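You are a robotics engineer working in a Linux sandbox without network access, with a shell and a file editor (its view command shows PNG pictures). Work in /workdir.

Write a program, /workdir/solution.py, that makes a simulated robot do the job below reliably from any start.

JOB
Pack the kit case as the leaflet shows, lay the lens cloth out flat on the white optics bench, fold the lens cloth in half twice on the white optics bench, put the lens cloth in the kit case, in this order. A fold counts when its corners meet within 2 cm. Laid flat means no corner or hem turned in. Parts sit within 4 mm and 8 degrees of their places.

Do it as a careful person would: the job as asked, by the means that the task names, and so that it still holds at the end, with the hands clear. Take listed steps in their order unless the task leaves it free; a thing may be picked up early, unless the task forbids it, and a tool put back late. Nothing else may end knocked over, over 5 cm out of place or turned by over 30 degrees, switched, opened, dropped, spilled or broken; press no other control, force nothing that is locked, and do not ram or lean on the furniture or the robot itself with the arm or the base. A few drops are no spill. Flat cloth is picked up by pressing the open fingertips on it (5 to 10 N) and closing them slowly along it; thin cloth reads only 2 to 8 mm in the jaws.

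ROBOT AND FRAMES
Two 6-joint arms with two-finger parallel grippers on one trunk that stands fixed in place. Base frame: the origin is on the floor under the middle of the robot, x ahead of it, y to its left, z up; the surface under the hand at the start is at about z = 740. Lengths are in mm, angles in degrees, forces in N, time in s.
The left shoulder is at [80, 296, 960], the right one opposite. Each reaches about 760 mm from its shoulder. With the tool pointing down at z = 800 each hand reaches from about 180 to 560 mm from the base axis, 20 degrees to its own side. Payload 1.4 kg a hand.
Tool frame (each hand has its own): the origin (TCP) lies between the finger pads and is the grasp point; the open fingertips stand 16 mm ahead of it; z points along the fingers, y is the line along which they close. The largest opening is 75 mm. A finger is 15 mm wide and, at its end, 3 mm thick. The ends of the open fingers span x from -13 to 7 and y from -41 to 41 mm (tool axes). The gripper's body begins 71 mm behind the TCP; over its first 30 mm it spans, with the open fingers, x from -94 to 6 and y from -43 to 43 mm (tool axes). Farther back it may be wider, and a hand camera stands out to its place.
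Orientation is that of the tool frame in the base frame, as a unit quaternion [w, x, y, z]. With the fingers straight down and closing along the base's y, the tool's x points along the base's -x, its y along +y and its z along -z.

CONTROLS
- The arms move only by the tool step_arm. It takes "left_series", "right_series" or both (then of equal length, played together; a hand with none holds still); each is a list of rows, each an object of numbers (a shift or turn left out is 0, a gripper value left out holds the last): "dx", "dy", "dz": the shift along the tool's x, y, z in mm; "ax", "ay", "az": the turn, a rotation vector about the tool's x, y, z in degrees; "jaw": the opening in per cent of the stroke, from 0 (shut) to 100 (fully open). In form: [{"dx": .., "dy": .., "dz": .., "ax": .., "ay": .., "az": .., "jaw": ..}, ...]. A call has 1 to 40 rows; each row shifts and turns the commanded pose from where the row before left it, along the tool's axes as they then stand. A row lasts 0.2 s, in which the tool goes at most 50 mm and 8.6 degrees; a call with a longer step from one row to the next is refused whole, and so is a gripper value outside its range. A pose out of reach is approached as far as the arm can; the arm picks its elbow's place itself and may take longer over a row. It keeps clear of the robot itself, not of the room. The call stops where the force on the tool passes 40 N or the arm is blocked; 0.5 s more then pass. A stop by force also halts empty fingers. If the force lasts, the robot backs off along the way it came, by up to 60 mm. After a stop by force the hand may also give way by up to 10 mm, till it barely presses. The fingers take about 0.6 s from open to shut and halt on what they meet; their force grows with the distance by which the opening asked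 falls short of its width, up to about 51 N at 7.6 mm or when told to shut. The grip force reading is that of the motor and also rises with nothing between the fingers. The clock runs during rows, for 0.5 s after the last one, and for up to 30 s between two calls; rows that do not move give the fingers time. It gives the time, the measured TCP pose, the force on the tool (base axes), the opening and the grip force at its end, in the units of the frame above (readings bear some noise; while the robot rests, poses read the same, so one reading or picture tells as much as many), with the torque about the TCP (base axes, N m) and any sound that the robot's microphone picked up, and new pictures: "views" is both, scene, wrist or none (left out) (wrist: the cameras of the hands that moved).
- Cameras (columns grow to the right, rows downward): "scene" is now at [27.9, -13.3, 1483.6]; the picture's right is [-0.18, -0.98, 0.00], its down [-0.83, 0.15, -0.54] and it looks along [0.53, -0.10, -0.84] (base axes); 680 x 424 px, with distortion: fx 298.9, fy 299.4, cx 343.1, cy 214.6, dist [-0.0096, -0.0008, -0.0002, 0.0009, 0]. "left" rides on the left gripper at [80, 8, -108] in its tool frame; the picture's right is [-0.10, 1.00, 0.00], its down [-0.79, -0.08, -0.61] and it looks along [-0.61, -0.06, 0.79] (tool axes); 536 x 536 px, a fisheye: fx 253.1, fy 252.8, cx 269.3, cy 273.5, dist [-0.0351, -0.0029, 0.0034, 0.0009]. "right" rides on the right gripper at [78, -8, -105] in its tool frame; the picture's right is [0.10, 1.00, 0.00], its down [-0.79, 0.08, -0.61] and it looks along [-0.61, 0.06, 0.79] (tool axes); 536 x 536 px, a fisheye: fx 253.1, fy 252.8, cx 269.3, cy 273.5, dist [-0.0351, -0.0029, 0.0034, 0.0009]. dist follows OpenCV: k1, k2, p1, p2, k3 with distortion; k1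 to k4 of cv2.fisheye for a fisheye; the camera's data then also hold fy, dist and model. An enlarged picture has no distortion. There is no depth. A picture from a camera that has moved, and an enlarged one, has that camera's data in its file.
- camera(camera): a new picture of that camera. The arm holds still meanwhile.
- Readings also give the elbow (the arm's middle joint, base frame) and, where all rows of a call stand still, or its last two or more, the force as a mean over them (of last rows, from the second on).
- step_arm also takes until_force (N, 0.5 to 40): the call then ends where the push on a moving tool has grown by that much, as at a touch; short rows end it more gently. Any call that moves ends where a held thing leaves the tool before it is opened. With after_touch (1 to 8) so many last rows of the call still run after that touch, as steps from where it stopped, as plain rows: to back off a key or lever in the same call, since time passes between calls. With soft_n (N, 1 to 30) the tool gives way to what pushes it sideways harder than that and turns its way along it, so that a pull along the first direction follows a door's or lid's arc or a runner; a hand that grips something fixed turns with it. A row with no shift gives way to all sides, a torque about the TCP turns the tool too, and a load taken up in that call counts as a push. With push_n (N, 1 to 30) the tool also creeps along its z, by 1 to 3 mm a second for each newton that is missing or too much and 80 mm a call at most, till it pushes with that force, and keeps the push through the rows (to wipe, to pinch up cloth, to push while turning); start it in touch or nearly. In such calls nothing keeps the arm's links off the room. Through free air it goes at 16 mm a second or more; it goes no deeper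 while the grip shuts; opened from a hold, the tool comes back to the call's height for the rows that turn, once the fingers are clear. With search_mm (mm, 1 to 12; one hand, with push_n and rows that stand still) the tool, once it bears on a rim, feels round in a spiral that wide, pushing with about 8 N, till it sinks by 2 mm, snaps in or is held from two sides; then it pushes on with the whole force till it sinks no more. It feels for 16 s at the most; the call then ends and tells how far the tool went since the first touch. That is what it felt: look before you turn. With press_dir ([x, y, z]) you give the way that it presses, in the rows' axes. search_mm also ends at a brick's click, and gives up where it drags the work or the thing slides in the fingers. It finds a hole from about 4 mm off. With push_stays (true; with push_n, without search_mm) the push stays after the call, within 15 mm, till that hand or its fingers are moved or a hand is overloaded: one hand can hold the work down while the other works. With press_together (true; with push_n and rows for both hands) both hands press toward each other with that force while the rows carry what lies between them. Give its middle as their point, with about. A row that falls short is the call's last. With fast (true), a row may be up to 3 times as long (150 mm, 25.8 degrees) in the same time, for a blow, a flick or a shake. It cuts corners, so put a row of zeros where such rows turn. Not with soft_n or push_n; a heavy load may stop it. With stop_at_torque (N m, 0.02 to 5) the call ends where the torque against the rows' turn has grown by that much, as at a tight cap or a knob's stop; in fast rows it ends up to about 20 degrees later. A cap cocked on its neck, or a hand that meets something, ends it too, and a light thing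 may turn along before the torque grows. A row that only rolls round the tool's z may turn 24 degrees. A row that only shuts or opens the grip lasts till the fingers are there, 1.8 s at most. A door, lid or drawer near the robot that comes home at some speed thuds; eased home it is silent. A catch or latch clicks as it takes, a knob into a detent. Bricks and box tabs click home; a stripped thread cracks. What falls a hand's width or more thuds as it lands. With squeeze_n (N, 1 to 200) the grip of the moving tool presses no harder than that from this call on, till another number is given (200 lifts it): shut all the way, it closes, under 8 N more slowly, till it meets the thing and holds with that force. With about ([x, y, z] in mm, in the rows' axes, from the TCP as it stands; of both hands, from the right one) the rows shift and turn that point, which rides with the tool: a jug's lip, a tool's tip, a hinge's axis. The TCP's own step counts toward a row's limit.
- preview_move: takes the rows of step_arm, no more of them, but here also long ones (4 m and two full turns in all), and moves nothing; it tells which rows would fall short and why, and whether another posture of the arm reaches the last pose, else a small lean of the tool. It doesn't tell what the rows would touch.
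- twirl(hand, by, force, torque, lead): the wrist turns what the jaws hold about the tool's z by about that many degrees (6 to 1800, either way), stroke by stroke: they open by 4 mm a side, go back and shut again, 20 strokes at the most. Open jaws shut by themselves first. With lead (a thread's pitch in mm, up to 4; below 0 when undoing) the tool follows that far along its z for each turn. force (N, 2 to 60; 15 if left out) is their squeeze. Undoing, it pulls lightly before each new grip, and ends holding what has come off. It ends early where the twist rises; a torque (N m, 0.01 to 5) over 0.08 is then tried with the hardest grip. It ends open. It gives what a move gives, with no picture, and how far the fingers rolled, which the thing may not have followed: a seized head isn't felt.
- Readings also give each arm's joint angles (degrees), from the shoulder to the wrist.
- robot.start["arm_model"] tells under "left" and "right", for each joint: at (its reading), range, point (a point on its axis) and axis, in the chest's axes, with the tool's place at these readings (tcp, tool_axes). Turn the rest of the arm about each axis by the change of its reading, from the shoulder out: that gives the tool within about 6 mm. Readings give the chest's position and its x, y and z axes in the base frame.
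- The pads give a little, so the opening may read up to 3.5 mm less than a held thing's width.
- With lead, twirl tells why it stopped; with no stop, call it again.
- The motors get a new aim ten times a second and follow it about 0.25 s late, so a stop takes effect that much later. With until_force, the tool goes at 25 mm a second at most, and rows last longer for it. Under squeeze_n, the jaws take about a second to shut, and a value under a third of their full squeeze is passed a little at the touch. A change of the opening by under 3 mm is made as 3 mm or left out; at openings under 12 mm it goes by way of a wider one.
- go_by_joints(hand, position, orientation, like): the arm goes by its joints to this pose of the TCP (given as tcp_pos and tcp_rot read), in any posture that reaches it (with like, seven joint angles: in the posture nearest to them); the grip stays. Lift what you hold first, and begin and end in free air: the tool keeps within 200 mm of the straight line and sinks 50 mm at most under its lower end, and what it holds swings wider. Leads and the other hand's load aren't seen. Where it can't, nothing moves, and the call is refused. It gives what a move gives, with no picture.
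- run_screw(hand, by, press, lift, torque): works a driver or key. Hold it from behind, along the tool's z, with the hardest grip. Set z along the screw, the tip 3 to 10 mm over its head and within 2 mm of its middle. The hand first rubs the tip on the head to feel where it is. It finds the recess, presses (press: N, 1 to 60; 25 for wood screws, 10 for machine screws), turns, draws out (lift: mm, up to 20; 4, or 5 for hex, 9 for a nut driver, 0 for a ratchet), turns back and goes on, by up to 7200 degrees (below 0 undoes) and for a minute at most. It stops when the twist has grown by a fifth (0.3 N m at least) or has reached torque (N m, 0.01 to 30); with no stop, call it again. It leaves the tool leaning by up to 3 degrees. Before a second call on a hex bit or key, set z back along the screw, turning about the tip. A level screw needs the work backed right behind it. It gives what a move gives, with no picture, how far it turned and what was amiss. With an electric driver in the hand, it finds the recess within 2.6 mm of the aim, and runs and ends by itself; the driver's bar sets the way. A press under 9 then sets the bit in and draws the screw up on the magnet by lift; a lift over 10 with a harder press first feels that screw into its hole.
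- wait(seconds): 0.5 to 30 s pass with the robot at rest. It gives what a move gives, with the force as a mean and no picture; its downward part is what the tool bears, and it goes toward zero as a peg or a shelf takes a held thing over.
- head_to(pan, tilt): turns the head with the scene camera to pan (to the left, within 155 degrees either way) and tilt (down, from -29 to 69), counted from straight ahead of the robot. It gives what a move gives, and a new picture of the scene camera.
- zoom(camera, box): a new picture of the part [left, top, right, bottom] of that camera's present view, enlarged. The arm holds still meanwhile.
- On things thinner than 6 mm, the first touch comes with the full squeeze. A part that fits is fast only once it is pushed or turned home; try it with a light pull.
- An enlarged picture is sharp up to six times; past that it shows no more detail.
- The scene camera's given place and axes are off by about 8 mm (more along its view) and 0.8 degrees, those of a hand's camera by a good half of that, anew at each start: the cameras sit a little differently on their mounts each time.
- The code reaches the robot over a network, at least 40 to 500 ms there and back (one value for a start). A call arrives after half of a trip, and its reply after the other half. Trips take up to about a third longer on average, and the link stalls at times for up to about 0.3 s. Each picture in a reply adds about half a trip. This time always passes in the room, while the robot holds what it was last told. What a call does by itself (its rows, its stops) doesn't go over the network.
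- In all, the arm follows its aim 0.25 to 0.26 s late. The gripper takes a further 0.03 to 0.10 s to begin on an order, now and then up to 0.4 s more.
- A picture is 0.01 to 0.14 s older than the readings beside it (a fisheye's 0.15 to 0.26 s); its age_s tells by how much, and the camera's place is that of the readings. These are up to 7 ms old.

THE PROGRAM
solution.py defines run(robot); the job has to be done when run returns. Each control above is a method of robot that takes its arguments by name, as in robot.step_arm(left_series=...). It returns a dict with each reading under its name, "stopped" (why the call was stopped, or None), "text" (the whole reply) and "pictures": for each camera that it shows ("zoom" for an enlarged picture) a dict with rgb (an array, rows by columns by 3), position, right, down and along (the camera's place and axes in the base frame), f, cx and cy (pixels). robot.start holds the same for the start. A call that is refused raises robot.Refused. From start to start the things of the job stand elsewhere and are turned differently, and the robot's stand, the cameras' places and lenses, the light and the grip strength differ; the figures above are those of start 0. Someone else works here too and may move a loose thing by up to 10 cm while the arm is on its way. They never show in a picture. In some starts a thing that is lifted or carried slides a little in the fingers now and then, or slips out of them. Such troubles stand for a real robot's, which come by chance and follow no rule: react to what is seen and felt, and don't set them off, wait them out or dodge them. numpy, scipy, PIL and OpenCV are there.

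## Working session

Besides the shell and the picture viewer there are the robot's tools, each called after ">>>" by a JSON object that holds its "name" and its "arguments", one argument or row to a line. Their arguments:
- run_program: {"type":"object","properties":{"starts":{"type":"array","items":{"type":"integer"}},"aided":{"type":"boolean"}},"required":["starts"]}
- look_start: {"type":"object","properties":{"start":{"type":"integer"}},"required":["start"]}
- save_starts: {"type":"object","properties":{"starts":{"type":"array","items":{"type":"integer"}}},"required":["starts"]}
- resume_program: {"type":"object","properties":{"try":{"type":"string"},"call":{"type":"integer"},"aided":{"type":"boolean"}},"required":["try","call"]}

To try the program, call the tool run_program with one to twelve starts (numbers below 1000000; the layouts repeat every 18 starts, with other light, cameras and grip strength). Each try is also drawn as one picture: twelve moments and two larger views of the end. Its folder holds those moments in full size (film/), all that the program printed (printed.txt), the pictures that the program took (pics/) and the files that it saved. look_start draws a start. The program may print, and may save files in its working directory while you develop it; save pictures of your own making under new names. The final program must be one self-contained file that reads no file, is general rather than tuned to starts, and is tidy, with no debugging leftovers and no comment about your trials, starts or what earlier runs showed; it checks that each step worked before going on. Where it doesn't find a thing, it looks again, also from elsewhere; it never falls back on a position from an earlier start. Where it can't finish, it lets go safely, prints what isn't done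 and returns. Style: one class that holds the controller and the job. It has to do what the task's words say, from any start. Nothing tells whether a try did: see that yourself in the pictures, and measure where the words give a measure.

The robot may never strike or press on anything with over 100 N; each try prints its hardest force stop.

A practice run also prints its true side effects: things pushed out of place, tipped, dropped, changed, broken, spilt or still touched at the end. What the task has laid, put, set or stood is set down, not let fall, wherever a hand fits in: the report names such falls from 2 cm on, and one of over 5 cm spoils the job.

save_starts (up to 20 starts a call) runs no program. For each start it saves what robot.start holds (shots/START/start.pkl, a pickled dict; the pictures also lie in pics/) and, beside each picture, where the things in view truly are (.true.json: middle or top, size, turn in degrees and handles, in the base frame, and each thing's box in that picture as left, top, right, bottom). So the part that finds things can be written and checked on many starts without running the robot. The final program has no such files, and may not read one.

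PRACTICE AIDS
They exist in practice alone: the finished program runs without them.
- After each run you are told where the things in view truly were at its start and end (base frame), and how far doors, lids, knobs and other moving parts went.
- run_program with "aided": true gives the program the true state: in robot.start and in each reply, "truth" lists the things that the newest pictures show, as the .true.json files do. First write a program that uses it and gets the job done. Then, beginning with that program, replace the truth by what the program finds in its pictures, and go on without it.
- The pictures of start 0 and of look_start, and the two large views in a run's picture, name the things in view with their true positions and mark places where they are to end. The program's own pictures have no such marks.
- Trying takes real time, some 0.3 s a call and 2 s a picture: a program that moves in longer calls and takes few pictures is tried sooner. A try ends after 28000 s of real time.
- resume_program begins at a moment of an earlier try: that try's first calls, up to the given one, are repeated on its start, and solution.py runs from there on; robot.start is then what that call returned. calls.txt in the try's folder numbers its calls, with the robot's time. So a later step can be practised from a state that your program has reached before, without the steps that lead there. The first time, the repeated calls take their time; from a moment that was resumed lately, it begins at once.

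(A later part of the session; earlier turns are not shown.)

```bash
cd /workdir; grep -v "^[0-9]* t\|NOTE\|^[0-9]* zoom\|head_to" runs/161_start145/out.txt | cut -c1-140 | head -40; head -14 runs/161_start145/out.txt | cut -c1-120
```

```text
CLOTH 344 open 0.65 sides [289 281 270  96] z [ 5  8  1 13] seen [305 295 137 272] 36 [44  5  2 15] x 319..595
STEP 344 spread
CLOTH 361 open 1.00 sides [288 296 294 296] z [1 1 8 7] seen [299 297 289 292] 2 [5 6 2 2] x 315..619
CURLS 363 [5 6 2 2] [0 7 6 0] spr 3
STEP 363 slant
CLOTH 370 open 1.00 sides [290 295 294 295] z [1 1 8 7] seen [298 297 290 296] 4 [7 4 2 2] x 319..616
STEP 370 slant
CLOTH 377 open 1.00 sides [292 296 294 294] z [1 1 8 7] seen [299 296 288 296] 3 [7 4 1 1] x 318..616
Traceback (most recent call last):
  File "solution.py", line 1908, in run
    try: main(k)
         ~~~~^^^
  File "solution.py", line 2049, in main
    k.let_go(SIDE); k.put_cloth_away()
                    ~~~~~~~~~~~~~~~~^^
  File "solution.py", line 1801, in put_cloth_away
    getattr(self, step)(work)
    ~~~~~~~~~~~~~~~~~~~^^^^^^
  File "solution.py", line 2005, in _fold
    KitPacker.fold(s,sh)
    ~~~~~~~~~~~~~~^^^^^^
  File "solution.py", line 1700, in fold
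    both(16, (edge + 40, low - 10), (edge + 120, low / 2), (edge + 165, 12))
    ~~~~^^^^^^^^^^^^^^^^^^^^^^^^^^^^^^^^^^^^^^^^^^^^^^^^^^^^^^^^^^^^^^^^^^^^
  File "solution.py", line 1694, in both
    self.lead({hand: [(np.array([x, y + side * width / 2, BENCH + z]), -90 * side) for x, z in way]
    ~~~~~~~~~^^^^^^^^^^^^^^^^^^^^^^^^^^^^^^^^^^^^^^^^^^^^^^^^^^^^^^^^^^^^^^^^^^^^^^^^^^^^^^^^^^^^^^
  File "solution.py", line 2015, in _lead
    KitPacker.lead(s,*a,**k)
    ~~~~~~~~~~~~~~^^^^^^^^^^
  File "solution.py", line 1493, in lead
    self.travel(paths, pace=pace, **options)
    ~~~~~~~~~~~^^^^^^^^^^^^^^^^^^^^^^^^^^^^^
  File "solution.py", line 808, in travel
    reply = self.move(paths, **options)
  File "solution.py", line 758, in move
    return self.follow(ways, pace, **options)
           ~~~~~~~~~~~^^^^^^^^^^^^^^^^^^^^^^^
339 t767/5 l [579.4 128.6 799.4] yaw -71 tilt 22 F [0 0 0] op 36.1    
339 t767/5 r [581.3 -98.6 798.7] yaw 71 tilt 30 F [1 0 0] op 35.7    
340 t769/8 l [572.9 125.3 863.5] yaw -72 tilt 23 F [-4  0 -1] op 36.1    
340 t769/8 r [578.5 -98.4 862.4] yaw 71 tilt 32 F [-4 -2 -2] op 35.7    
341 t773/17 l [435.1 143.2 933.2] yaw 39 tilt 15 F [1 0 0] op 36.1    
341 t773/17 r [ 434.9 -117.7  932.3] yaw -40 tilt 24 F [ 1  0 -1] op 35.7    
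342 t776/19 l [249.2 518.3 977.8] yaw 30 tilt 7 F [-1 -2 -1] op 36.1    
342 t776/19 r [ 249.2 -515.9  981.5] yaw -30 tilt 7 F [ 0  1 -1] op 35.7    
343 head_to {'pan': 10.08059798754232, 'tilt': 60.0240538055168}
344 zoom {'camera': 'scene', 'box': [300, 168, 448, 260]}
CLOTH 344 open 0.65 sides [289 281 270  96] z [ 5  8  1 13] seen [305 295 137 272] 36 [44  5  2 15] x 319..595
NOTE folds None
STEP 344 spread
345 t782/27 l [318.8  75.1 815.3] yaw -81 tilt 10 F [0 1 0] op 45.2    
```

```bash
cd /workdir && ls && ls src dev && wc -l src/*.py && cat dev/mk.sh
```

```text
__pycache__
dev
exp
pics
runs
shots
solution.py
src
start0
dev:
a1.pkl
a1.py
a2.py
a3.pkl
a3.py
a4.pkl
a4.py
a5.py
a6.pkl
a6.py
a7.py
a70.py
a71.py
a72.py
a73.py
a74.py
a75.py
a76.py
a77.py
a78.py
a79.py
a8.py
c1.py
caps.py
curl.py
curl2.py
dry.py
ed.py
f1.py
f2.py
flap.py
flat.py
flat2.py
foam.py
hist.sh
kin0.py
lib.py
looks.pkl
m.png
m0.png
m1.png
mc.py
mk.sh
mont.py
n.png
nh.py
o.sh
o1.txt
ovl.py
p1.py
p2.py
p3.py
pads.py
padv.py
part.py
pick.py
pics.py
reach.py
res.sh
rows.py
shear.py
slant.py
slide.py
solution_158.py
src_056
src_080
src_085
src_139
src_141
src_143
src_144
src_148
src_152
src_153
src_154
src_158
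stops.py
stow.py
sum.py
summ.py
t.py
t1.py
t2.py
t3.py
t4.py
t5.py
tips.py
tr.py
tray.py
turn.py
v.sh
vis0.py
vv.sh

src:
00_head.py
10_core.py
20_motion.py
30_find.py
40_pack.py
50_see_cloth.py
60_cloth.py
70_spread.py
80_fold.py
90_run.py
   305 src/00_head.py
   386 src/10_core.py
   151 src/20_motion.py
   141 src/30_find.py
   271 src/40_pack.py
   128 src/50_see_cloth.py
   138 src/60_cloth.py
   139 src/70_spread.py
   153 src/80_fold.py
    49 src/90_run.py
  1861 total
#!/bin/bash
cd /workdir; echo 0 > /tmp/variant; if [ $# = 0 ]; then cat src/[0-9]*.py > solution.py; else cat src/[0-9]*.py exp/dev.py "$@" > solution.py; fi; python3 -m py_compile solution.py; python3 -m pyflakes solution.py 2>/dev/null | grep -v redefin | head
cd /tmp && python3 - <<'P'
import runpy,re
g=runpy.run_path('/workdir/solution.py'); s=open('/workdir/solution.py').read()
assigned=set(re.findall(r'self\.(\w+)',' '.join(l.rsplit(' = ',1)[0] for l in s.split('\n') if ' = ' in l and l.strip().startswith('self.'))))
print('loads; unknown:',sorted(a for a in set(re.findall(r'self\.(\w+)',s)) if not hasattr(g['KitPacker'],a) and a not in assigned))
P
```

```bash
cd /workdir && cp -r src dev/src_161 && cat src/00_head.py src/10_core.py
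```

```text
"""Packs the vision kit, then spreads the lens cloth, folds it twice and stows it in the case.

The arms' readings are off by degrees, so one Kalman filter holds the errors of arms and cameras
together with the poses of all things. It is fed with outlines seen in the pictures.
Lengths are in mm and angles in degrees, joint angles in radians. Poses are 4 x 4 matrices.
"""
import functools
import itertools
from collections import namedtuple

import cv2
import numpy as np
from scipy import ndimage

BENCH = 740.0
SIDE = {"left": 1, "right": -1}
OTHER = {"left": "right", "right": "left"}
UP = np.array([0.0, 0.0, 1.0])


def unit(v):
    v = np.asarray(v, float)
    return v / (np.linalg.norm(v, axis=-1, keepdims=True) + 1e-12)


def length(v):
    return np.linalg.norm(v, axis=-1)


def heading(v):
    return np.degrees(np.arctan2(v[1], v[0]))


def toward(angle):
    return np.array([np.cos(np.radians(angle)), np.sin(np.radians(angle)), 0.0])


def wrap(angle, period=360.0):
    return (angle + period / 2) % period - period / 2


def crossing(a, along_a, b, along_b):
    """Where two level lines meet."""
    return a + along_a * np.cross(b - a, along_b)[2] / (np.cross(along_a, along_b)[2] + 1e-9)


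def line_through(points):
    """A point on, and the direction of, the level line that fits these points best."""
    dx, dy, x, y = cv2.fitLine(points[:, :2].astype(np.float32), cv2.DIST_L1, 0, 0.01, 0.01).ravel()
    return np.array([x, y, points[0, 2]]), np.array([dx, dy, 0.0])


def area(loop):
    return cv2.contourArea(loop[:, :2].astype(np.float32))


def stretch(loop, first, last):
    """The points of a closed outline from one index on to another."""
    return np.roll(loop, -first, 0)[:max((last - first) % len(loop), 8)]


def at_height(point, z):
    return np.array([point[0], point[1], z], float)


def turn(vector):
    return cv2.Rodrigues(np.radians(np.asarray(vector, float)))[0]


def turn_vector(matrix):
    return np.degrees(cv2.Rodrigues(np.ascontiguousarray(matrix))[0].ravel())


def frame(position=(0, 0, 0), axes=None):
    pose = np.eye(4)
    pose[:3, 3] = position
    if axes is not None:
        pose[:3, :3] = axes
    return pose


def nudge(six):
    return frame(six[:3], turn(six[3:]))


def inverse(pose):
    return frame(-pose[:3, 3] @ pose[:3, :3], pose[:3, :3].T)


def apply(pose, points):
    return np.asarray(points, float) @ pose[:3, :3].T + pose[:3, 3]


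def shifted(pose, shift):
    return frame(pose[:3, 3] + shift, pose[:3, :3])


def gap(start, end):
    """The shift and the turn, in base axes, that lead from one pose to another."""
    return end[:3, 3] - start[:3, 3], turn_vector(end[:3, :3] @ start[:3, :3].T)


def blend(start, end, share):
    shift, twist = gap(start, end)
    return frame(start[:3, 3] + share * shift, turn(share * twist) @ start[:3, :3])


def tool_axes(yaw, tilt=0.0, roll=0.0):
    """Fingers down; tilt swings their tips toward the heading yaw, roll to the left of it."""
    return turn(UP * yaw) @ turn([roll, 0, 0]) @ turn([0, 180 - tilt, 0])


def lying(pose):
    return pose[2, 2] < 0.7


def ring(radius, z):
    angles = np.linspace(0, 2 * np.pi, 32, endpoint=False)
    return np.c_[radius * np.cos(angles), radius * np.sin(angles), np.full(32, z)]


def box(xs, ys, zs):
    return np.array(list(itertools.product(xs, ys, zs)), float)


def filled(piece):
    """Points all over a convex piece."""
    pairs = np.array(list(itertools.combinations(piece, 2)))
    return np.concatenate([piece] + [share * pairs[:, 0] + (1 - share) * pairs[:, 1] for share in (0.25, 0.5, 0.75)])


def outside_box(points, low, high):
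    """How far points lie outside of a box; below 0 they are inside."""
    beyond = np.maximum(np.asarray(low) - points, points - np.asarray(high))
    return length(beyond.clip(0)) + beyond.max(-1).clip(max=0)


# Things are unions of convex pieces. Their origin is the middle of the underside.
SHAPES = {
    "case": [box((-148, 148), (-110, 110), (0, 34))],
    "camera": [box((-14.4, 14.4), (-14.4, 14.4), (0, 37.9)), np.r_[ring(13.7, 38), ring(13.7, 50)]],
    "lens": [np.r_[ring(16.6, 0), ring(17.05, 30), ring(17.05, 44), ring(14.2, 50)]],
    "dust cap": [np.r_[ring(17.1, 0), ring(17.1, 15), ring(16.1, 16)]],
    "lens cap": [np.r_[ring(18, 0), ring(18, 15), ring(17, 16)]],
}
# The straight stretches of the case's rim: middle of the outer edge, heading outward, half length.
CASE_RIM = [((148, 0), 0, 106), ((110, 110), 90, 34), ((110, -110), -90, 34), ((-38, 109.7), 90, 98),
            ((-38, -109.7), -90, 98), ((-147.7, 0), 180, 98), ((71.7, 0), 0, 98)]
PARTS = ("camera", "lens", "dust cap", "lens cap")
CAPS = {"dust cap": "camera", "lens cap": "lens"}
HEIGHT = {name: max(piece[:, 2].max() for piece in pieces) for name, pieces in SHAPES.items()}
# Where each part belongs: on which thing, and where in that thing's frame.
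SEATS = {"camera": ("case", (108, 53.5, 4)), "lens": ("case", (108, -53.5, 4)),
         "dust cap": ("camera", (0, 0, 46)), "lens cap": ("lens", (0, 0, 44))}
DEPTH = {"camera": 24, "lens": 24, "dust cap": 4, "lens cap": 6}
TRAY = (-38, 0, 4)
FOAM = 26.0
CLOTH = 290.0
CURL = 6.5  # How far a corner that lies flat may fall short of its sides' meeting point.
SLANT = -12.5  # The shear of the flat cloth with which its corners meet best.
WIDTH = {"camera": 29, "lens": 34, "dust cap": 34, "lens cap": 36}
HUES = {"lens cap": (0, 11), "cloth": (21, 9), "dust cap": (46, 12), "camera": (220, 18)}

# Coarse brightness patterns in cells of 30 mm: the leaflet's print and the case amid the bench.
LEAFLET_PRINT = ("88888888888889 89869968977985 97799999999988 84477585489678 75686556567557 "
                 "78768778777668 88878435883369 86786443884469 64674447884468 65578768875578")
CASE_PRINT = "999999999 " + "911111119 " * 3 + "933333339 " * 7 + "777777777 999999999"
LEAFLET_SLOPE = np.array([0.454, 0, 0.891])

# The gripper in its tool frame; a finger's y counts from its pad outward.
FINGER_END = np.r_[box((-5.5, 5.5), (0.2, 2), (16,)), box((-8, 7), (0.2, 2.5), (14,)),
                   box((-31,), (1.1, 6.9), (-9,)), box((7,), (0.2, 6.9), (-9,))]
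FINGER_ROOT = np.r_[box((-33, 8), (-1, 8), (-8,)), box((-94, 8), (-1, 35), (-70,))]
GRIPPER = [box((-96, 10), (-50, 50), (-105, -68)), box((-80, -10), (-34, 34), (-200, -100))]
TIP = np.array([0.0, 0.0, 16.0])
BOARD = ((0, -260, 850), (152, 260, 898))  # It stands out from the trunk.
SHOULDER = np.array([60.0, 300.0, 960.0])
LINKS = (264.0, 252.3, 74.0)
WRIST_TO_TCP = np.array([44.5, 0.0, 166.2])
STIFFNESS = np.array([80e3, 80e3, 80e3, 10e3, 10e3, 10e3])  # N mm per radian
MID_POSTURE = np.array([0.0, 0.5, 1.2, 0.9, 0.0, 0.0])


def girth(name, in_hand):
    """How far a part holds the fingers apart, if it is at this pose in the tool frame."""
    return HEIGHT[name] if abs(in_hand[1, 2]) > 0.7 else WIDTH[name]


def joints(hand, pose):
    """Joint angles for a tool pose: yaw, three pitches, wrist swing and roll."""
    x, z = pose[:3, 0], pose[:3, 2]
    wrist = apply(pose, -WRIST_TO_TCP) - SHOULDER * [1, SIDE[hand], 1]
    yaw = np.arctan2(wrist[1], wrist[0])
    out = np.array([np.cos(yaw), np.sin(yaw), 0])
    across = np.array([-out[1], out[0], 0])
    last = np.arctan2(z @ out, z[2]) % (2 * np.pi)
    reach, rise = wrist @ out - 20 - LINKS[2] * np.sin(last), wrist[2] - LINKS[2] * np.cos(last)
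    upper, fore = LINKS[:2]
    elbow = np.arccos(np.clip((reach ** 2 + rise ** 2 - upper ** 2 - fore ** 2) / (2 * upper * fore), -1, 1))
    lift = np.arctan2(reach, rise) - np.arctan2(fore * np.sin(elbow), upper + fore * np.cos(elbow))
    unrolled = np.cos(last) * out - np.sin(last) * UP
    roll = np.arctan2(-unrolled @ pose[:3, 1], unrolled @ x)
    return np.array([yaw, lift, elbow, last - lift - elbow, np.arcsin(np.clip(z @ across, -1, 1)), roll])


def chain(hand, q):
    """The tool pose for these joint angles, and a point and the axis of each joint."""
    out = np.array([np.cos(q[0]), np.sin(q[0]), 0])
    across = np.array([-out[1], out[0], 0])
    points = [SHOULDER * [1, SIDE[hand], 1]]
    points.append(points[0] + 20 * out)
    for pitch, link in zip(np.cumsum(q[1:4]), LINKS):
        along = np.sin(pitch) * out + np.cos(pitch) * UP
        points.append(points[-1] + link * along)
    x = np.cos(pitch) * out - np.sin(pitch) * UP
    y, z = np.cos(q[4]) * across - np.sin(q[4]) * along, np.cos(q[4]) * along + np.sin(q[4]) * across
    axes = np.array([np.cos(q[5]) * x + np.sin(q[5]) * y, np.cos(q[5]) * y - np.sin(q[5]) * x, z]).T
    pose = frame(points[-1] + axes @ WRIST_TO_TCP, axes)
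    return pose, np.array(points + points[-1:]), np.array([UP, across, across, across, -x, z])


def slack(hand, pose):
    """How many degrees the tightest joint is from its limit in this pose, or the wrist from the trunk."""
    q = np.degrees(joints(hand, pose))
    off_trunk = (apply(pose, -WRIST_TO_TCP)[0] - 238) / 2 + max(pose[2, 3] - 940, 0)
    return min(q[2] - 18, 152 - q[2], q[1] + 60, 86 - abs(q[3]), 80 - abs(q[4]), 115 - abs(q[5]), off_trunk)


def to_pixels(view, points):
    """Projects points that are given in the camera's own frame."""
    x, y, z = np.moveaxis(points, -1, 0)
    k = view.get("dist", (0, 0, 0, 0))
    radius = np.hypot(x, y) + 1e-9
    if view.get("model") == "fisheye":
        t = np.minimum(np.arctan2(radius, z), 1.6)
        scale = t * (1 + k[0] * t ** 2 + k[1] * t ** 4 + k[2] * t ** 6 + k[3] * t ** 8) / radius
    else:
        t = np.minimum(radius / np.maximum(z, 1e-3), 2.0)
        scale = t * (1 + k[0] * t ** 2 + k[1] * t ** 4) / radius
    return np.stack([view["cx"] - 0.5 + view["f"] * x * scale,
                     view["cy"] - 0.5 + view.get("fy", view["f"]) * y * scale], -1)


def to_rays(view, pixels):
    """Unit rays through pixels, in the camera's own frame."""
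    pixels = np.asarray(pixels, float)
    x = (pixels[..., 0] + 0.5 - view["cx"]) / view["f"]
    y = (pixels[..., 1] + 0.5 - view["cy"]) / view.get("fy", view["f"])
    fisheye = view.get("model") == "fisheye"
    k = view.get("dist", (0, 0, 0, 0))
    t = radius = np.hypot(x, y) + 1e-9
    for _ in range(6):
        t = radius / (1 + k[0] * t ** 2 + k[1] * t ** 4 + fisheye * (k[2] * t ** 6 + k[3] * t ** 8))
    angle = t if fisheye else np.arctan(t)
    return np.stack([x / radius * np.sin(angle), y / radius * np.sin(angle), np.cos(angle)], -1)


def in_picture(view, pixels, margin=4):
    size = np.array(view["rgb"].shape[1::-1])
    inside = ((pixels > margin) & (pixels < size - 1 - margin)).all(-1)
    if view.get("model") == "fisheye":
        inside &= length(pixels - [view["cx"], view["cy"]]) < size[0] / 2 - 6 - margin
    return inside


def sample(image, pixels, order=1):
    return ndimage.map_coordinates(image, [pixels[..., 1], pixels[..., 0]], order=order, mode="nearest")


def blur(image, sigma):
    return cv2.GaussianBlur(np.asarray(image, np.float32), (0, 0), sigma)


def disc(radius):
    return cv2.getStructuringElement(cv2.MORPH_ELLIPSE, (2 * int(radius) + 1,) * 2)


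def coloured(view, name):
    """Which pixels have the colour of this thing."""
    if "hsv" not in view:
        view["hsv"] = cv2.split(cv2.cvtColor(blur(view["rgb"] / 255.0, 0.6), cv2.COLOR_RGB2HSV))
    hue, saturation, value = view["hsv"]
    if name in HUES:
        return (np.abs(wrap(hue - HUES[name][0])) < HUES[name][1]) & (saturation > 0.42) & (value > 0.1)
    white = np.percentile(value[::4, ::4], 85)
    return value < 0.36 * white if name == "lens" else (value > 0.6 * white) & (saturation < 0.27)


def grid(xs, ys, z=BENCH):
    return np.stack(np.meshgrid(xs, ys, [z], indexing="ij"), -1)[:, :, 0].astype(float)


def silhouette(corners):
    """The corners of a convex piece that lie on its outline as seen from the origin, in order."""
    axis = unit(unit(corners).mean(0))
    right = unit(np.cross([0.01, 1, 0.02], axis))
    flat = np.c_[corners @ right, corners @ np.cross(axis, right)] / np.maximum(corners @ axis, 1)[:, None]
    return cv2.convexHull((1000 * flat).astype(np.float32), returnPoints=False)[:, 0]


def beyond_outline(rim, rays):
    """The angle (radians) by which rays pass outside of an outline; below 0 they hit the piece."""
    return -(rays @ unit(np.cross(rim, np.roll(rim, -1, 0))).T).min(-1)


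Corner = namedtuple("Corner", "tip out flaw")
Sheet = namedtuple("Sheet", "far_left near_left near_right far_right")
# The inner finger comes down on the cloth at the spot, the outer one a span from it toward the heading out.
Pinch = namedtuple("Pinch", "spot out yaw span least_tilt roll")


class Setback(Exception):
    """A step did not work out and has to be begun again."""


class KitPacker:
    def __init__(self, robot):
        self.robot = robot
        self.reply = robot.start
        self.random = np.random.default_rng(0)
        self.mean, self.cov, self.slots = np.zeros(0), np.zeros((0, 0)), {}
        self.things, self.handled, self.clicked = {}, set(), set()
        self.leaflet = self.front_edge = self.at_work = self.girth = self.taken_from = None
        self.lays, self.rounds, self.openness, self.loose_end, self.spine = 0, 1, [], -30, None
        self.aim = {hand: self.read_pose(hand) for hand in SIDE}
        self.traces, self.steps = {}, []
        self.posture = {hand: joints(hand, self.aim[hand]) for hand in SIDE}
        self.scene = self.view(robot.start, "scene")
        self.reset("scene mount", [6, 6, 10, 0.6, 0.6, 0.6])
        for hand in SIDE:
            self.reset(hand + " mount", [3, 3, 5, 0.4, 0.4, 0.4])
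            self.reset(hand + " zero", [1.5, 1.5, 2.5, 2.5, 2.5, 1.5])
            self.reset(hand + " gain", [0.6, 1, 1, 1, 0.6, 0.3])
            self.reset(hand + " base", [10, 6, 5, 0.4, 0.8, 0.2])
            self.reset(hand + " play", self.PLAY)

    # ------------------------------------------------------------------ calls and pictures

    def call(self, control, **arguments):
        reply = getattr(self.robot, control)(**arguments)
        if self.at_work in CAPS and any(sound in str(reply.get("heard")) for sound in ("snap", "click")):
            self.clicked.add(self.at_work)
        if "left_tcp_pos" in reply:
            self.reply = reply
            for hand in SIDE:
                posture = joints(hand, self.read_pose(hand))
                self.forget_play(hand, length(posture - self.posture[hand]))
                self.posture[hand] = posture
        return reply

    def read_pose(self, hand):
        w, *xyz = self.reply[hand + "_tcp_rot"]
        angle = 2 * np.degrees(np.arctan2(length(xyz), w))
        return frame(self.reply[hand + "_tcp_pos"], turn(unit(xyz) * angle))

    def opening(self, hand):
        return self.reply[hand + "_opening"]

    @staticmethod
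    def view(reply, camera, key=None):
        return dict(reply["pictures"][key or camera], camera=camera)

    def picture(self, camera):
        return self.view(self.call("camera", camera=camera), camera)

    def face(self, point):
        way = np.asarray(point) - [0, 0, self.scene["position"][2]]
< truncated lines 368-429 >
...if name in SIDE:
            return self.true_pose(name, self.posture[name], mean)
        parent, pose = self.things[name]
        return self.pose(parent, mean) @ pose @ nudge(mean[self.slots[name]])

    def place(self, name):
        return self.pose(name)[:3, 3]

    def middle(self, name):
        return apply(self.pose(name), HEIGHT[name] / 2 * UP)

    def terms(self, name):
        """The filter's entries on which the pose of a hand or a thing depends."""
        if name in SIDE:
            return [i for term in (" zero", " gain", " base", " play") for i in self.slots[name + term]]
        return list(self.slots[name]) + self.terms(self.things[name][0]) if name in self.things else []

    def eye(self, view, mean=None):
        """The true pose of the camera that took a picture; a hand must not have moved since."""
        mean = self.mean if mean is None else mean
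        camera = view["camera"]
        if "mount" not in view:
            axes = turn(turn_vector(np.array([view["right"], view["down"], view["along"]], float).T))
            view["mount"] = frame(view["position"], axes)
            if camera in SIDE:
                view["mount"] = inverse(self.read_pose(camera)) @ view["mount"]
        carrier = self.pose(camera if camera in SIDE else None, mean)
        return carrier @ view["mount"] @ nudge(mean[self.slots[camera + " mount"]])

    def project(self, view, points):
        return to_pixels(view, apply(inverse(self.eye(view)), points))

    def on_level(self, view, pixels, z=BENCH):
        """Where the rays through these pixels meet a level plane."""
        eye = self.eye(view)
        rays = to_rays(view, pixels) @ eye[:3, :3].T
        return eye[:3, 3] + rays * ((z - eye[2, 3]) / np.minimum(rays[..., 2:], -1e-3))

    def absorb(self, terms, step, information):
        """Takes over a fit that moved these terms by step and gained this information on them."""
        prior = self.cov[np.ix_(terms, terms)]
        link = self.cov[:, terms]
        self.mean = self.mean + link @ np.linalg.solve(prior + 1e-9 * np.eye(len(terms)), step)
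        self.cov = self.cov - link @ np.linalg.solve(np.eye(len(terms)) + information @ prior, information) @ link.T
        self.cov = (self.cov + self.cov.T) / 2

    # ------------------------------------------------------------------ outlines

    def pieces(self, name):
        """The convex pieces of a thing or of a hand's finger ends, in its own frame."""
        if name in SIDE:
            return [(FINGER_END + [0, self.opening(name) / 2, 0]) * [1, side, 1] for side in (1, -1)]
        return SHAPES[name]

    def hand_bulk(self, hand, opening):
        """Generous convex pieces round a gripper and, last, its camera, in the tool frame."""
        roots = [(FINGER_ROOT + [0, opening / 2, 0]) * [1, side, 1] for side in (1, -1)]
        return roots + GRIPPER + [box((-10, 108), 8 * SIDE[hand] + np.array([-15, 15]), (-140, -98))]

    def robot_bulk(self, camera):
        """Convex pieces of the robot that may hide things from a camera, in the base frame."""
        bulk = []
        for hand in SIDE:
            pieces = self.hand_bulk(hand, self.opening(hand))
            bulk += [apply(self.pose(hand), piece) for piece in (pieces[:-1] if hand == camera else pieces)]
            if hand != camera:
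                points, cube = chain(hand, self.posture[hand])[1], box(*[(-48, 48)] * 3)
                bulk += [np.r_[cube + a, cube + b, cube + a + 50 * UP] for a, b in zip(points[1:4], points[2:5])]
        return bulk

    def hidden(self, view, points):
        """Which points the robot or the leaflet hides in a picture."""
        from_base = inverse(self.eye(view))
        rays = unit(apply(from_base, points))
        sheet = apply(self.leaflet, [up * LEAFLET_SLOPE + [0, y, 0] for up in (30, 300) for y in (-210, 210)])
        rims = [apply(from_base, piece) for piece in self.robot_bulk(view["camera"]) + [sheet]]
        return np.any([beyond_outline(rim[silhouette(rim)], rays) < 0 for rim in rims], 0)

    @staticmethod
    def case_marks(eye, focal):
        """Edges on the case's rim; the foot of the case is lost in its shadow."""
        marks = []
        for middle, angle, half in CASE_RIM:
            along, by_foam = toward(angle - 90), middle == CASE_RIM[-1][0]
            for point in at_height(middle, 34) + np.arange(-half, half, 6.0)[:, None] * along:
                wall = focal * 34 * (eye - point) @ toward(angle) / length(eye - point) ** 2
                if wall < 0:
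                    marks.append((point, -along if by_foam else along, "dark"))
                elif wall > 5:
                    marks.append((point - 1.4 * toward(angle), along, "ridge"))
        return marks

    @staticmethod
    def lens_marks(eye, shaded):
        """The edge of the lens's glass and its bright ring, which also show against the dark case."""
        marks = []
        for angle in range(0, 360, 10):
            out, along = toward(angle), toward(angle - 90)
            if unit(eye - 50 * UP)[2] > 0.65 and not shaded:
                marks.append((11.7 * out + 50 * UP, along, "blue"))
            if unit(eye - 17 * out - 30 * UP) @ out > 0.2:
                marks.append((17 * out + 29.5 * UP, along, "ridge"))
        return marks

    @staticmethod
    def outline_marks(rim):
        sides = np.roll(rim, -1, 0) - rim
        run = np.r_[0, np.cumsum(length(sides))]
        marks = np.arange(0.5, run[-1], 2.5)
        return [(rim[i] + unit(sides[i]) * (mark - run[i]), unit(sides[i]), "dark")
                for mark, i in zip(marks, np.searchsorted(run, marks) - 1)]

    def outline(self, view, names, mean):
        """Points on the free edges of these things: owner, place and tangent in its frame, kind of edge."""
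        from_base = inverse(self.eye(view, mean))
        rims = []
        for name in list(self.things) + list(SIDE):
            relative = from_base @ self.pose(name, mean)
            for number, piece in enumerate(self.pieces(name)):
                rims.append((name, number, relative, piece[silhouette(apply(relative, piece))]))
        bulk = [apply(inverse(self.eye(view)), piece) for piece in self.robot_bulk(view["camera"])]
        screens = [(name, apply(relative, rim)) for name, _, relative, rim in rims]
        screens += [(None, piece[silhouette(piece)]) for piece in bulk]
        columns = []
        for index, (name, number, relative, rim) in enumerate(rims):
            if name not in names:
                continue
            eye = inverse(relative)[:3, 3]
            marks = self.case_marks(eye, view["f"]) if name == "case" else self.outline_marks(rim)
            if name == "lens":
                marks += self.lens_marks(eye, self.things[name][0] in SIDE)
            points, along, kind = map(np.array, zip(*marks))
            seen, kind = apply(relative, points), kind.astype("U5")
            free = in_picture(view, to_pixels(view, seen))
            floor = self.floor_under(self.middle(name)) if name in PARTS and self.things[name][0] is None else 0
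            for other, (screen_name, screen) in enumerate(screens):
                apart = beyond_outline(screen, unit(seen)) > 3 / view["f"]
                if name in CAPS and screen_name in ("case", CAPS[name]):
                    kind[~apart] = "warm"
                elif name in PARTS and screen_name == "case":
                    apart |= floor == TRAY[2]
                    kind[~apart & ((name, number) == ("camera", 0))] = "blue"
                    kind[~apart & (kind == "dark") & (floor == FOAM)] = "black"
                    sunk = (apply(self.pose(name, mean), points)[:, 2] < BENCH + FOAM + 2) & (floor != FOAM)
                    free &= apart | (kind != "dark") & ~sunk
                elif other != index:
                    free &= apart
            columns.append((np.full(free.sum(), names.index(name)), points[free], along[free], kind[free]))
        return [np.concatenate(column) for column in zip(*columns)]

    @staticmethod
    def shades(view):
        """For each kind of edge an image that rises outward across it, or peaks on it if it is a ridge."""
        if "shades" not in view:
            light = blur((view["rgb"] / 255.0) ** 2.2, 0.7)
            light /= np.percentile(light[::4, ::4], 90, axis=(0, 1)).astype(np.float32) + 1e-3
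            red, _, blue = cv2.split(light)
            view["shades"] = {"dark": light.min(2), "ridge": np.sqrt(light.min(2) + 0.01), "warm": blue - red,
                              "black": 0.1 * np.log(light.min(2).clip(max=0.06) + 0.003),
                              "blue": 2 * blur(np.sqrt(red + 0.05) - np.sqrt(blue + 0.05), 0.7)}
        return view["shades"]

    def find_edges(self, view, pixels, normals, kind, reach):
        """How far along each normal the nearest strong edge of its kind lies, and whether there is one."""
        steps = np.arange(-reach.max() - 4, reach.max() + 4.1, 0.5)
        track = pixels[:, None] + normals[:, None] * steps[:, None]
        profile = np.zeros(track.shape[:2])
        for key, image in self.shades(view).items():
            profile[kind == key] = sample(image, track[kind == key])
        inner, middle, outer = profile[:, :-12], profile[:, 6:-6], profile[:, 12:]
        strength = profile[:, 8:-4] - profile[:, 4:-8]
        strength = np.where(kind[:, None] == "ridge", 1.5 * (middle - np.maximum(inner, outer)), strength)
        steps = steps[6:-6]
        near = np.exp(-0.5 * (steps / (1.3 * reach[:, None])) ** 2) * (np.abs(steps) <= reach[:, None])
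        best, rows = np.clip(np.argmax(strength * near, 1), 1, len(steps) - 2), np.arange(len(pixels))
        before, peak, after = (strength[rows, best + i] for i in (-1, 0, 1))
        fraction = np.clip(0.25 * (before - after) / np.minimum(before - 2 * peak + after, -1e-6), -0.5, 0.5)
        clear = (kind != "dark") | (outer[rows, best] > 1.5 * inner[rows, best])
        return steps[best] + fraction, clear & (peak > 0.04)

    def match(self, view, names, terms, start, reaches):
        """Pulls the outlines onto the picture's edges, searching less widely each round."""
        def relatives(mean):
            from_base = inverse(self.eye(view, mean))
            return np.array([(from_base @ self.pose(name, mean))[:3] for name in names])

        def moved(step):
            mean = self.mean.copy()
            mean[terms] += step
            return mean

        prior = self.cov[np.ix_(terms, terms)]
        stiffness = np.linalg.inv(prior + 1e-9 * np.eye(len(terms)))
        step = start
        slopes = np.array([relatives(moved(step + 0.01 * e)) for e in np.eye(len(terms))])
        slopes = (slopes - relatives(moved(step))) / 0.01
        for number, widest in enumerate(reaches):
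            if number % 2 == 0:
                owner, places, tangents, kind = self.outline(view, names, moved(step))
                if len(owner) < 6:
                    return None
                places = np.c_[places, np.ones(len(owner))]
                shifts = np.einsum("tnij,nj->nit", slopes[:, owner], places)
            relative = relatives(moved(step))[owner]
            seen = np.einsum("nij,nj->ni", relative, places)
            pixels = to_pixels(view, seen)
            lens = np.stack([to_pixels(view, seen + 0.01 * e) - pixels for e in np.eye(3)], -1) / 0.01
            normals = unit(np.einsum("nij,njk,nk->ni", lens, relative[:, :, :3], tangents))[:, ::-1] * [1, -1]
            flow = lens @ shifts
            jacobian = np.einsum("ni,nit->nt", normals, flow)
            noise = np.hypot(0.5, 0.45 * view["f"] / length(seen))
            spread = np.sqrt(((jacobian @ prior) * jacobian).sum(1))
            reach = np.minimum(3 * spread, widest) + 2.5 * noise
            offset, found = self.find_edges(view, pixels, normals, kind, reach)
            for _ in range(4):
                weight = found / (1 + (offset / (0.4 * reach)) ** 2) ** 2 / (0.7 * reach) ** 2
                information = jacobian.T @ (jacobian * weight[:, None])
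                change = np.linalg.solve(information + stiffness, jacobian.T @ (weight * offset) - stiffness @ step)
                step, offset = step + change, offset - jacobian @ change
        hit = found & (np.abs(offset) < 1.3 * noise)
        counts = {name: (int(hit[owner == i].sum()), int((owner == i).sum())) for i, name in enumerate(names)}
        return dict(step=step, information=information, counts=counts, pixels=pixels, normals=normals, flow=flow,
                    kind=kind, score=hit.sum() - 0.3 * (~hit).sum() - 0.3 * step @ stiffness @ step)

    def likely_starts(self, view, terms, fit, count):
        """Draws from the filter's doubt the steps that lay the outlines best on the blurred picture."""
        values, vectors = np.linalg.eigh(self.cov[np.ix_(terms, terms)])
        steps = 1.2 * (self.random.normal(size=(3000, len(terms))) * np.sqrt(np.maximum(values, 0))) @ vectors.T
        pixels = fit["pixels"][::2] + np.einsum("nit,st->sni", fit["flow"][::2], steps)
        across = 5 * fit["normals"][::2]
        image = blur(self.shades(view)["black" if np.mean(fit["kind"] == "black") > 0.3 else "dark"], 4)
        score = np.clip(sample(image, pixels + across, 0) - sample(image, pixels - across, 0), -0.1, 0.3).sum(1)
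        return steps[np.argsort(-score)[:count]]

    def observe(self, view, names=None, starts=0):
        """Fits the outlines of things to a picture and updates the filter.

        Returns for each thing in view the share of its outline that was found. Things that do not
        fit are left out of the update. With starts, that many other first guesses are tried too.
        """
        own = [view["camera"]] if view["camera"] in SIDE else []
        names = list(self.things if names is None else names)
        names += [hand for hand in own if self.reply[hand + "_grip_force"] < 5]
        shares = {}
        while names:
            terms = set(self.slots[view["camera"] + " mount"])
            terms = sorted(terms.union(*(self.terms(name) for name in names + own)))
            guesses = [np.zeros(len(terms))]
            if starts:
                first = self.match(view, names, terms, guesses[0], (0,))
                guesses += list(self.likely_starts(view, terms, first, starts)) if first else []
            fits = [self.match(view, names, terms, guess, (14, 10, 6, 3, 1, 0, 0)) for guess in guesses]
            fit = max(filter(None, fits), key=lambda f: f["score"], default=None)
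            if fit is None:
                break
            shares.update({name: hits / count for name, (hits, count) in fit["counts"].items() if count >= 8})
            wrong = [name for name in names if shares.get(name, 1) < 0.45]
            if not wrong:
                self.absorb(terms, fit["step"], fit["information"])
                break
            names = [name for name in names if name not in wrong]
        return shares
```

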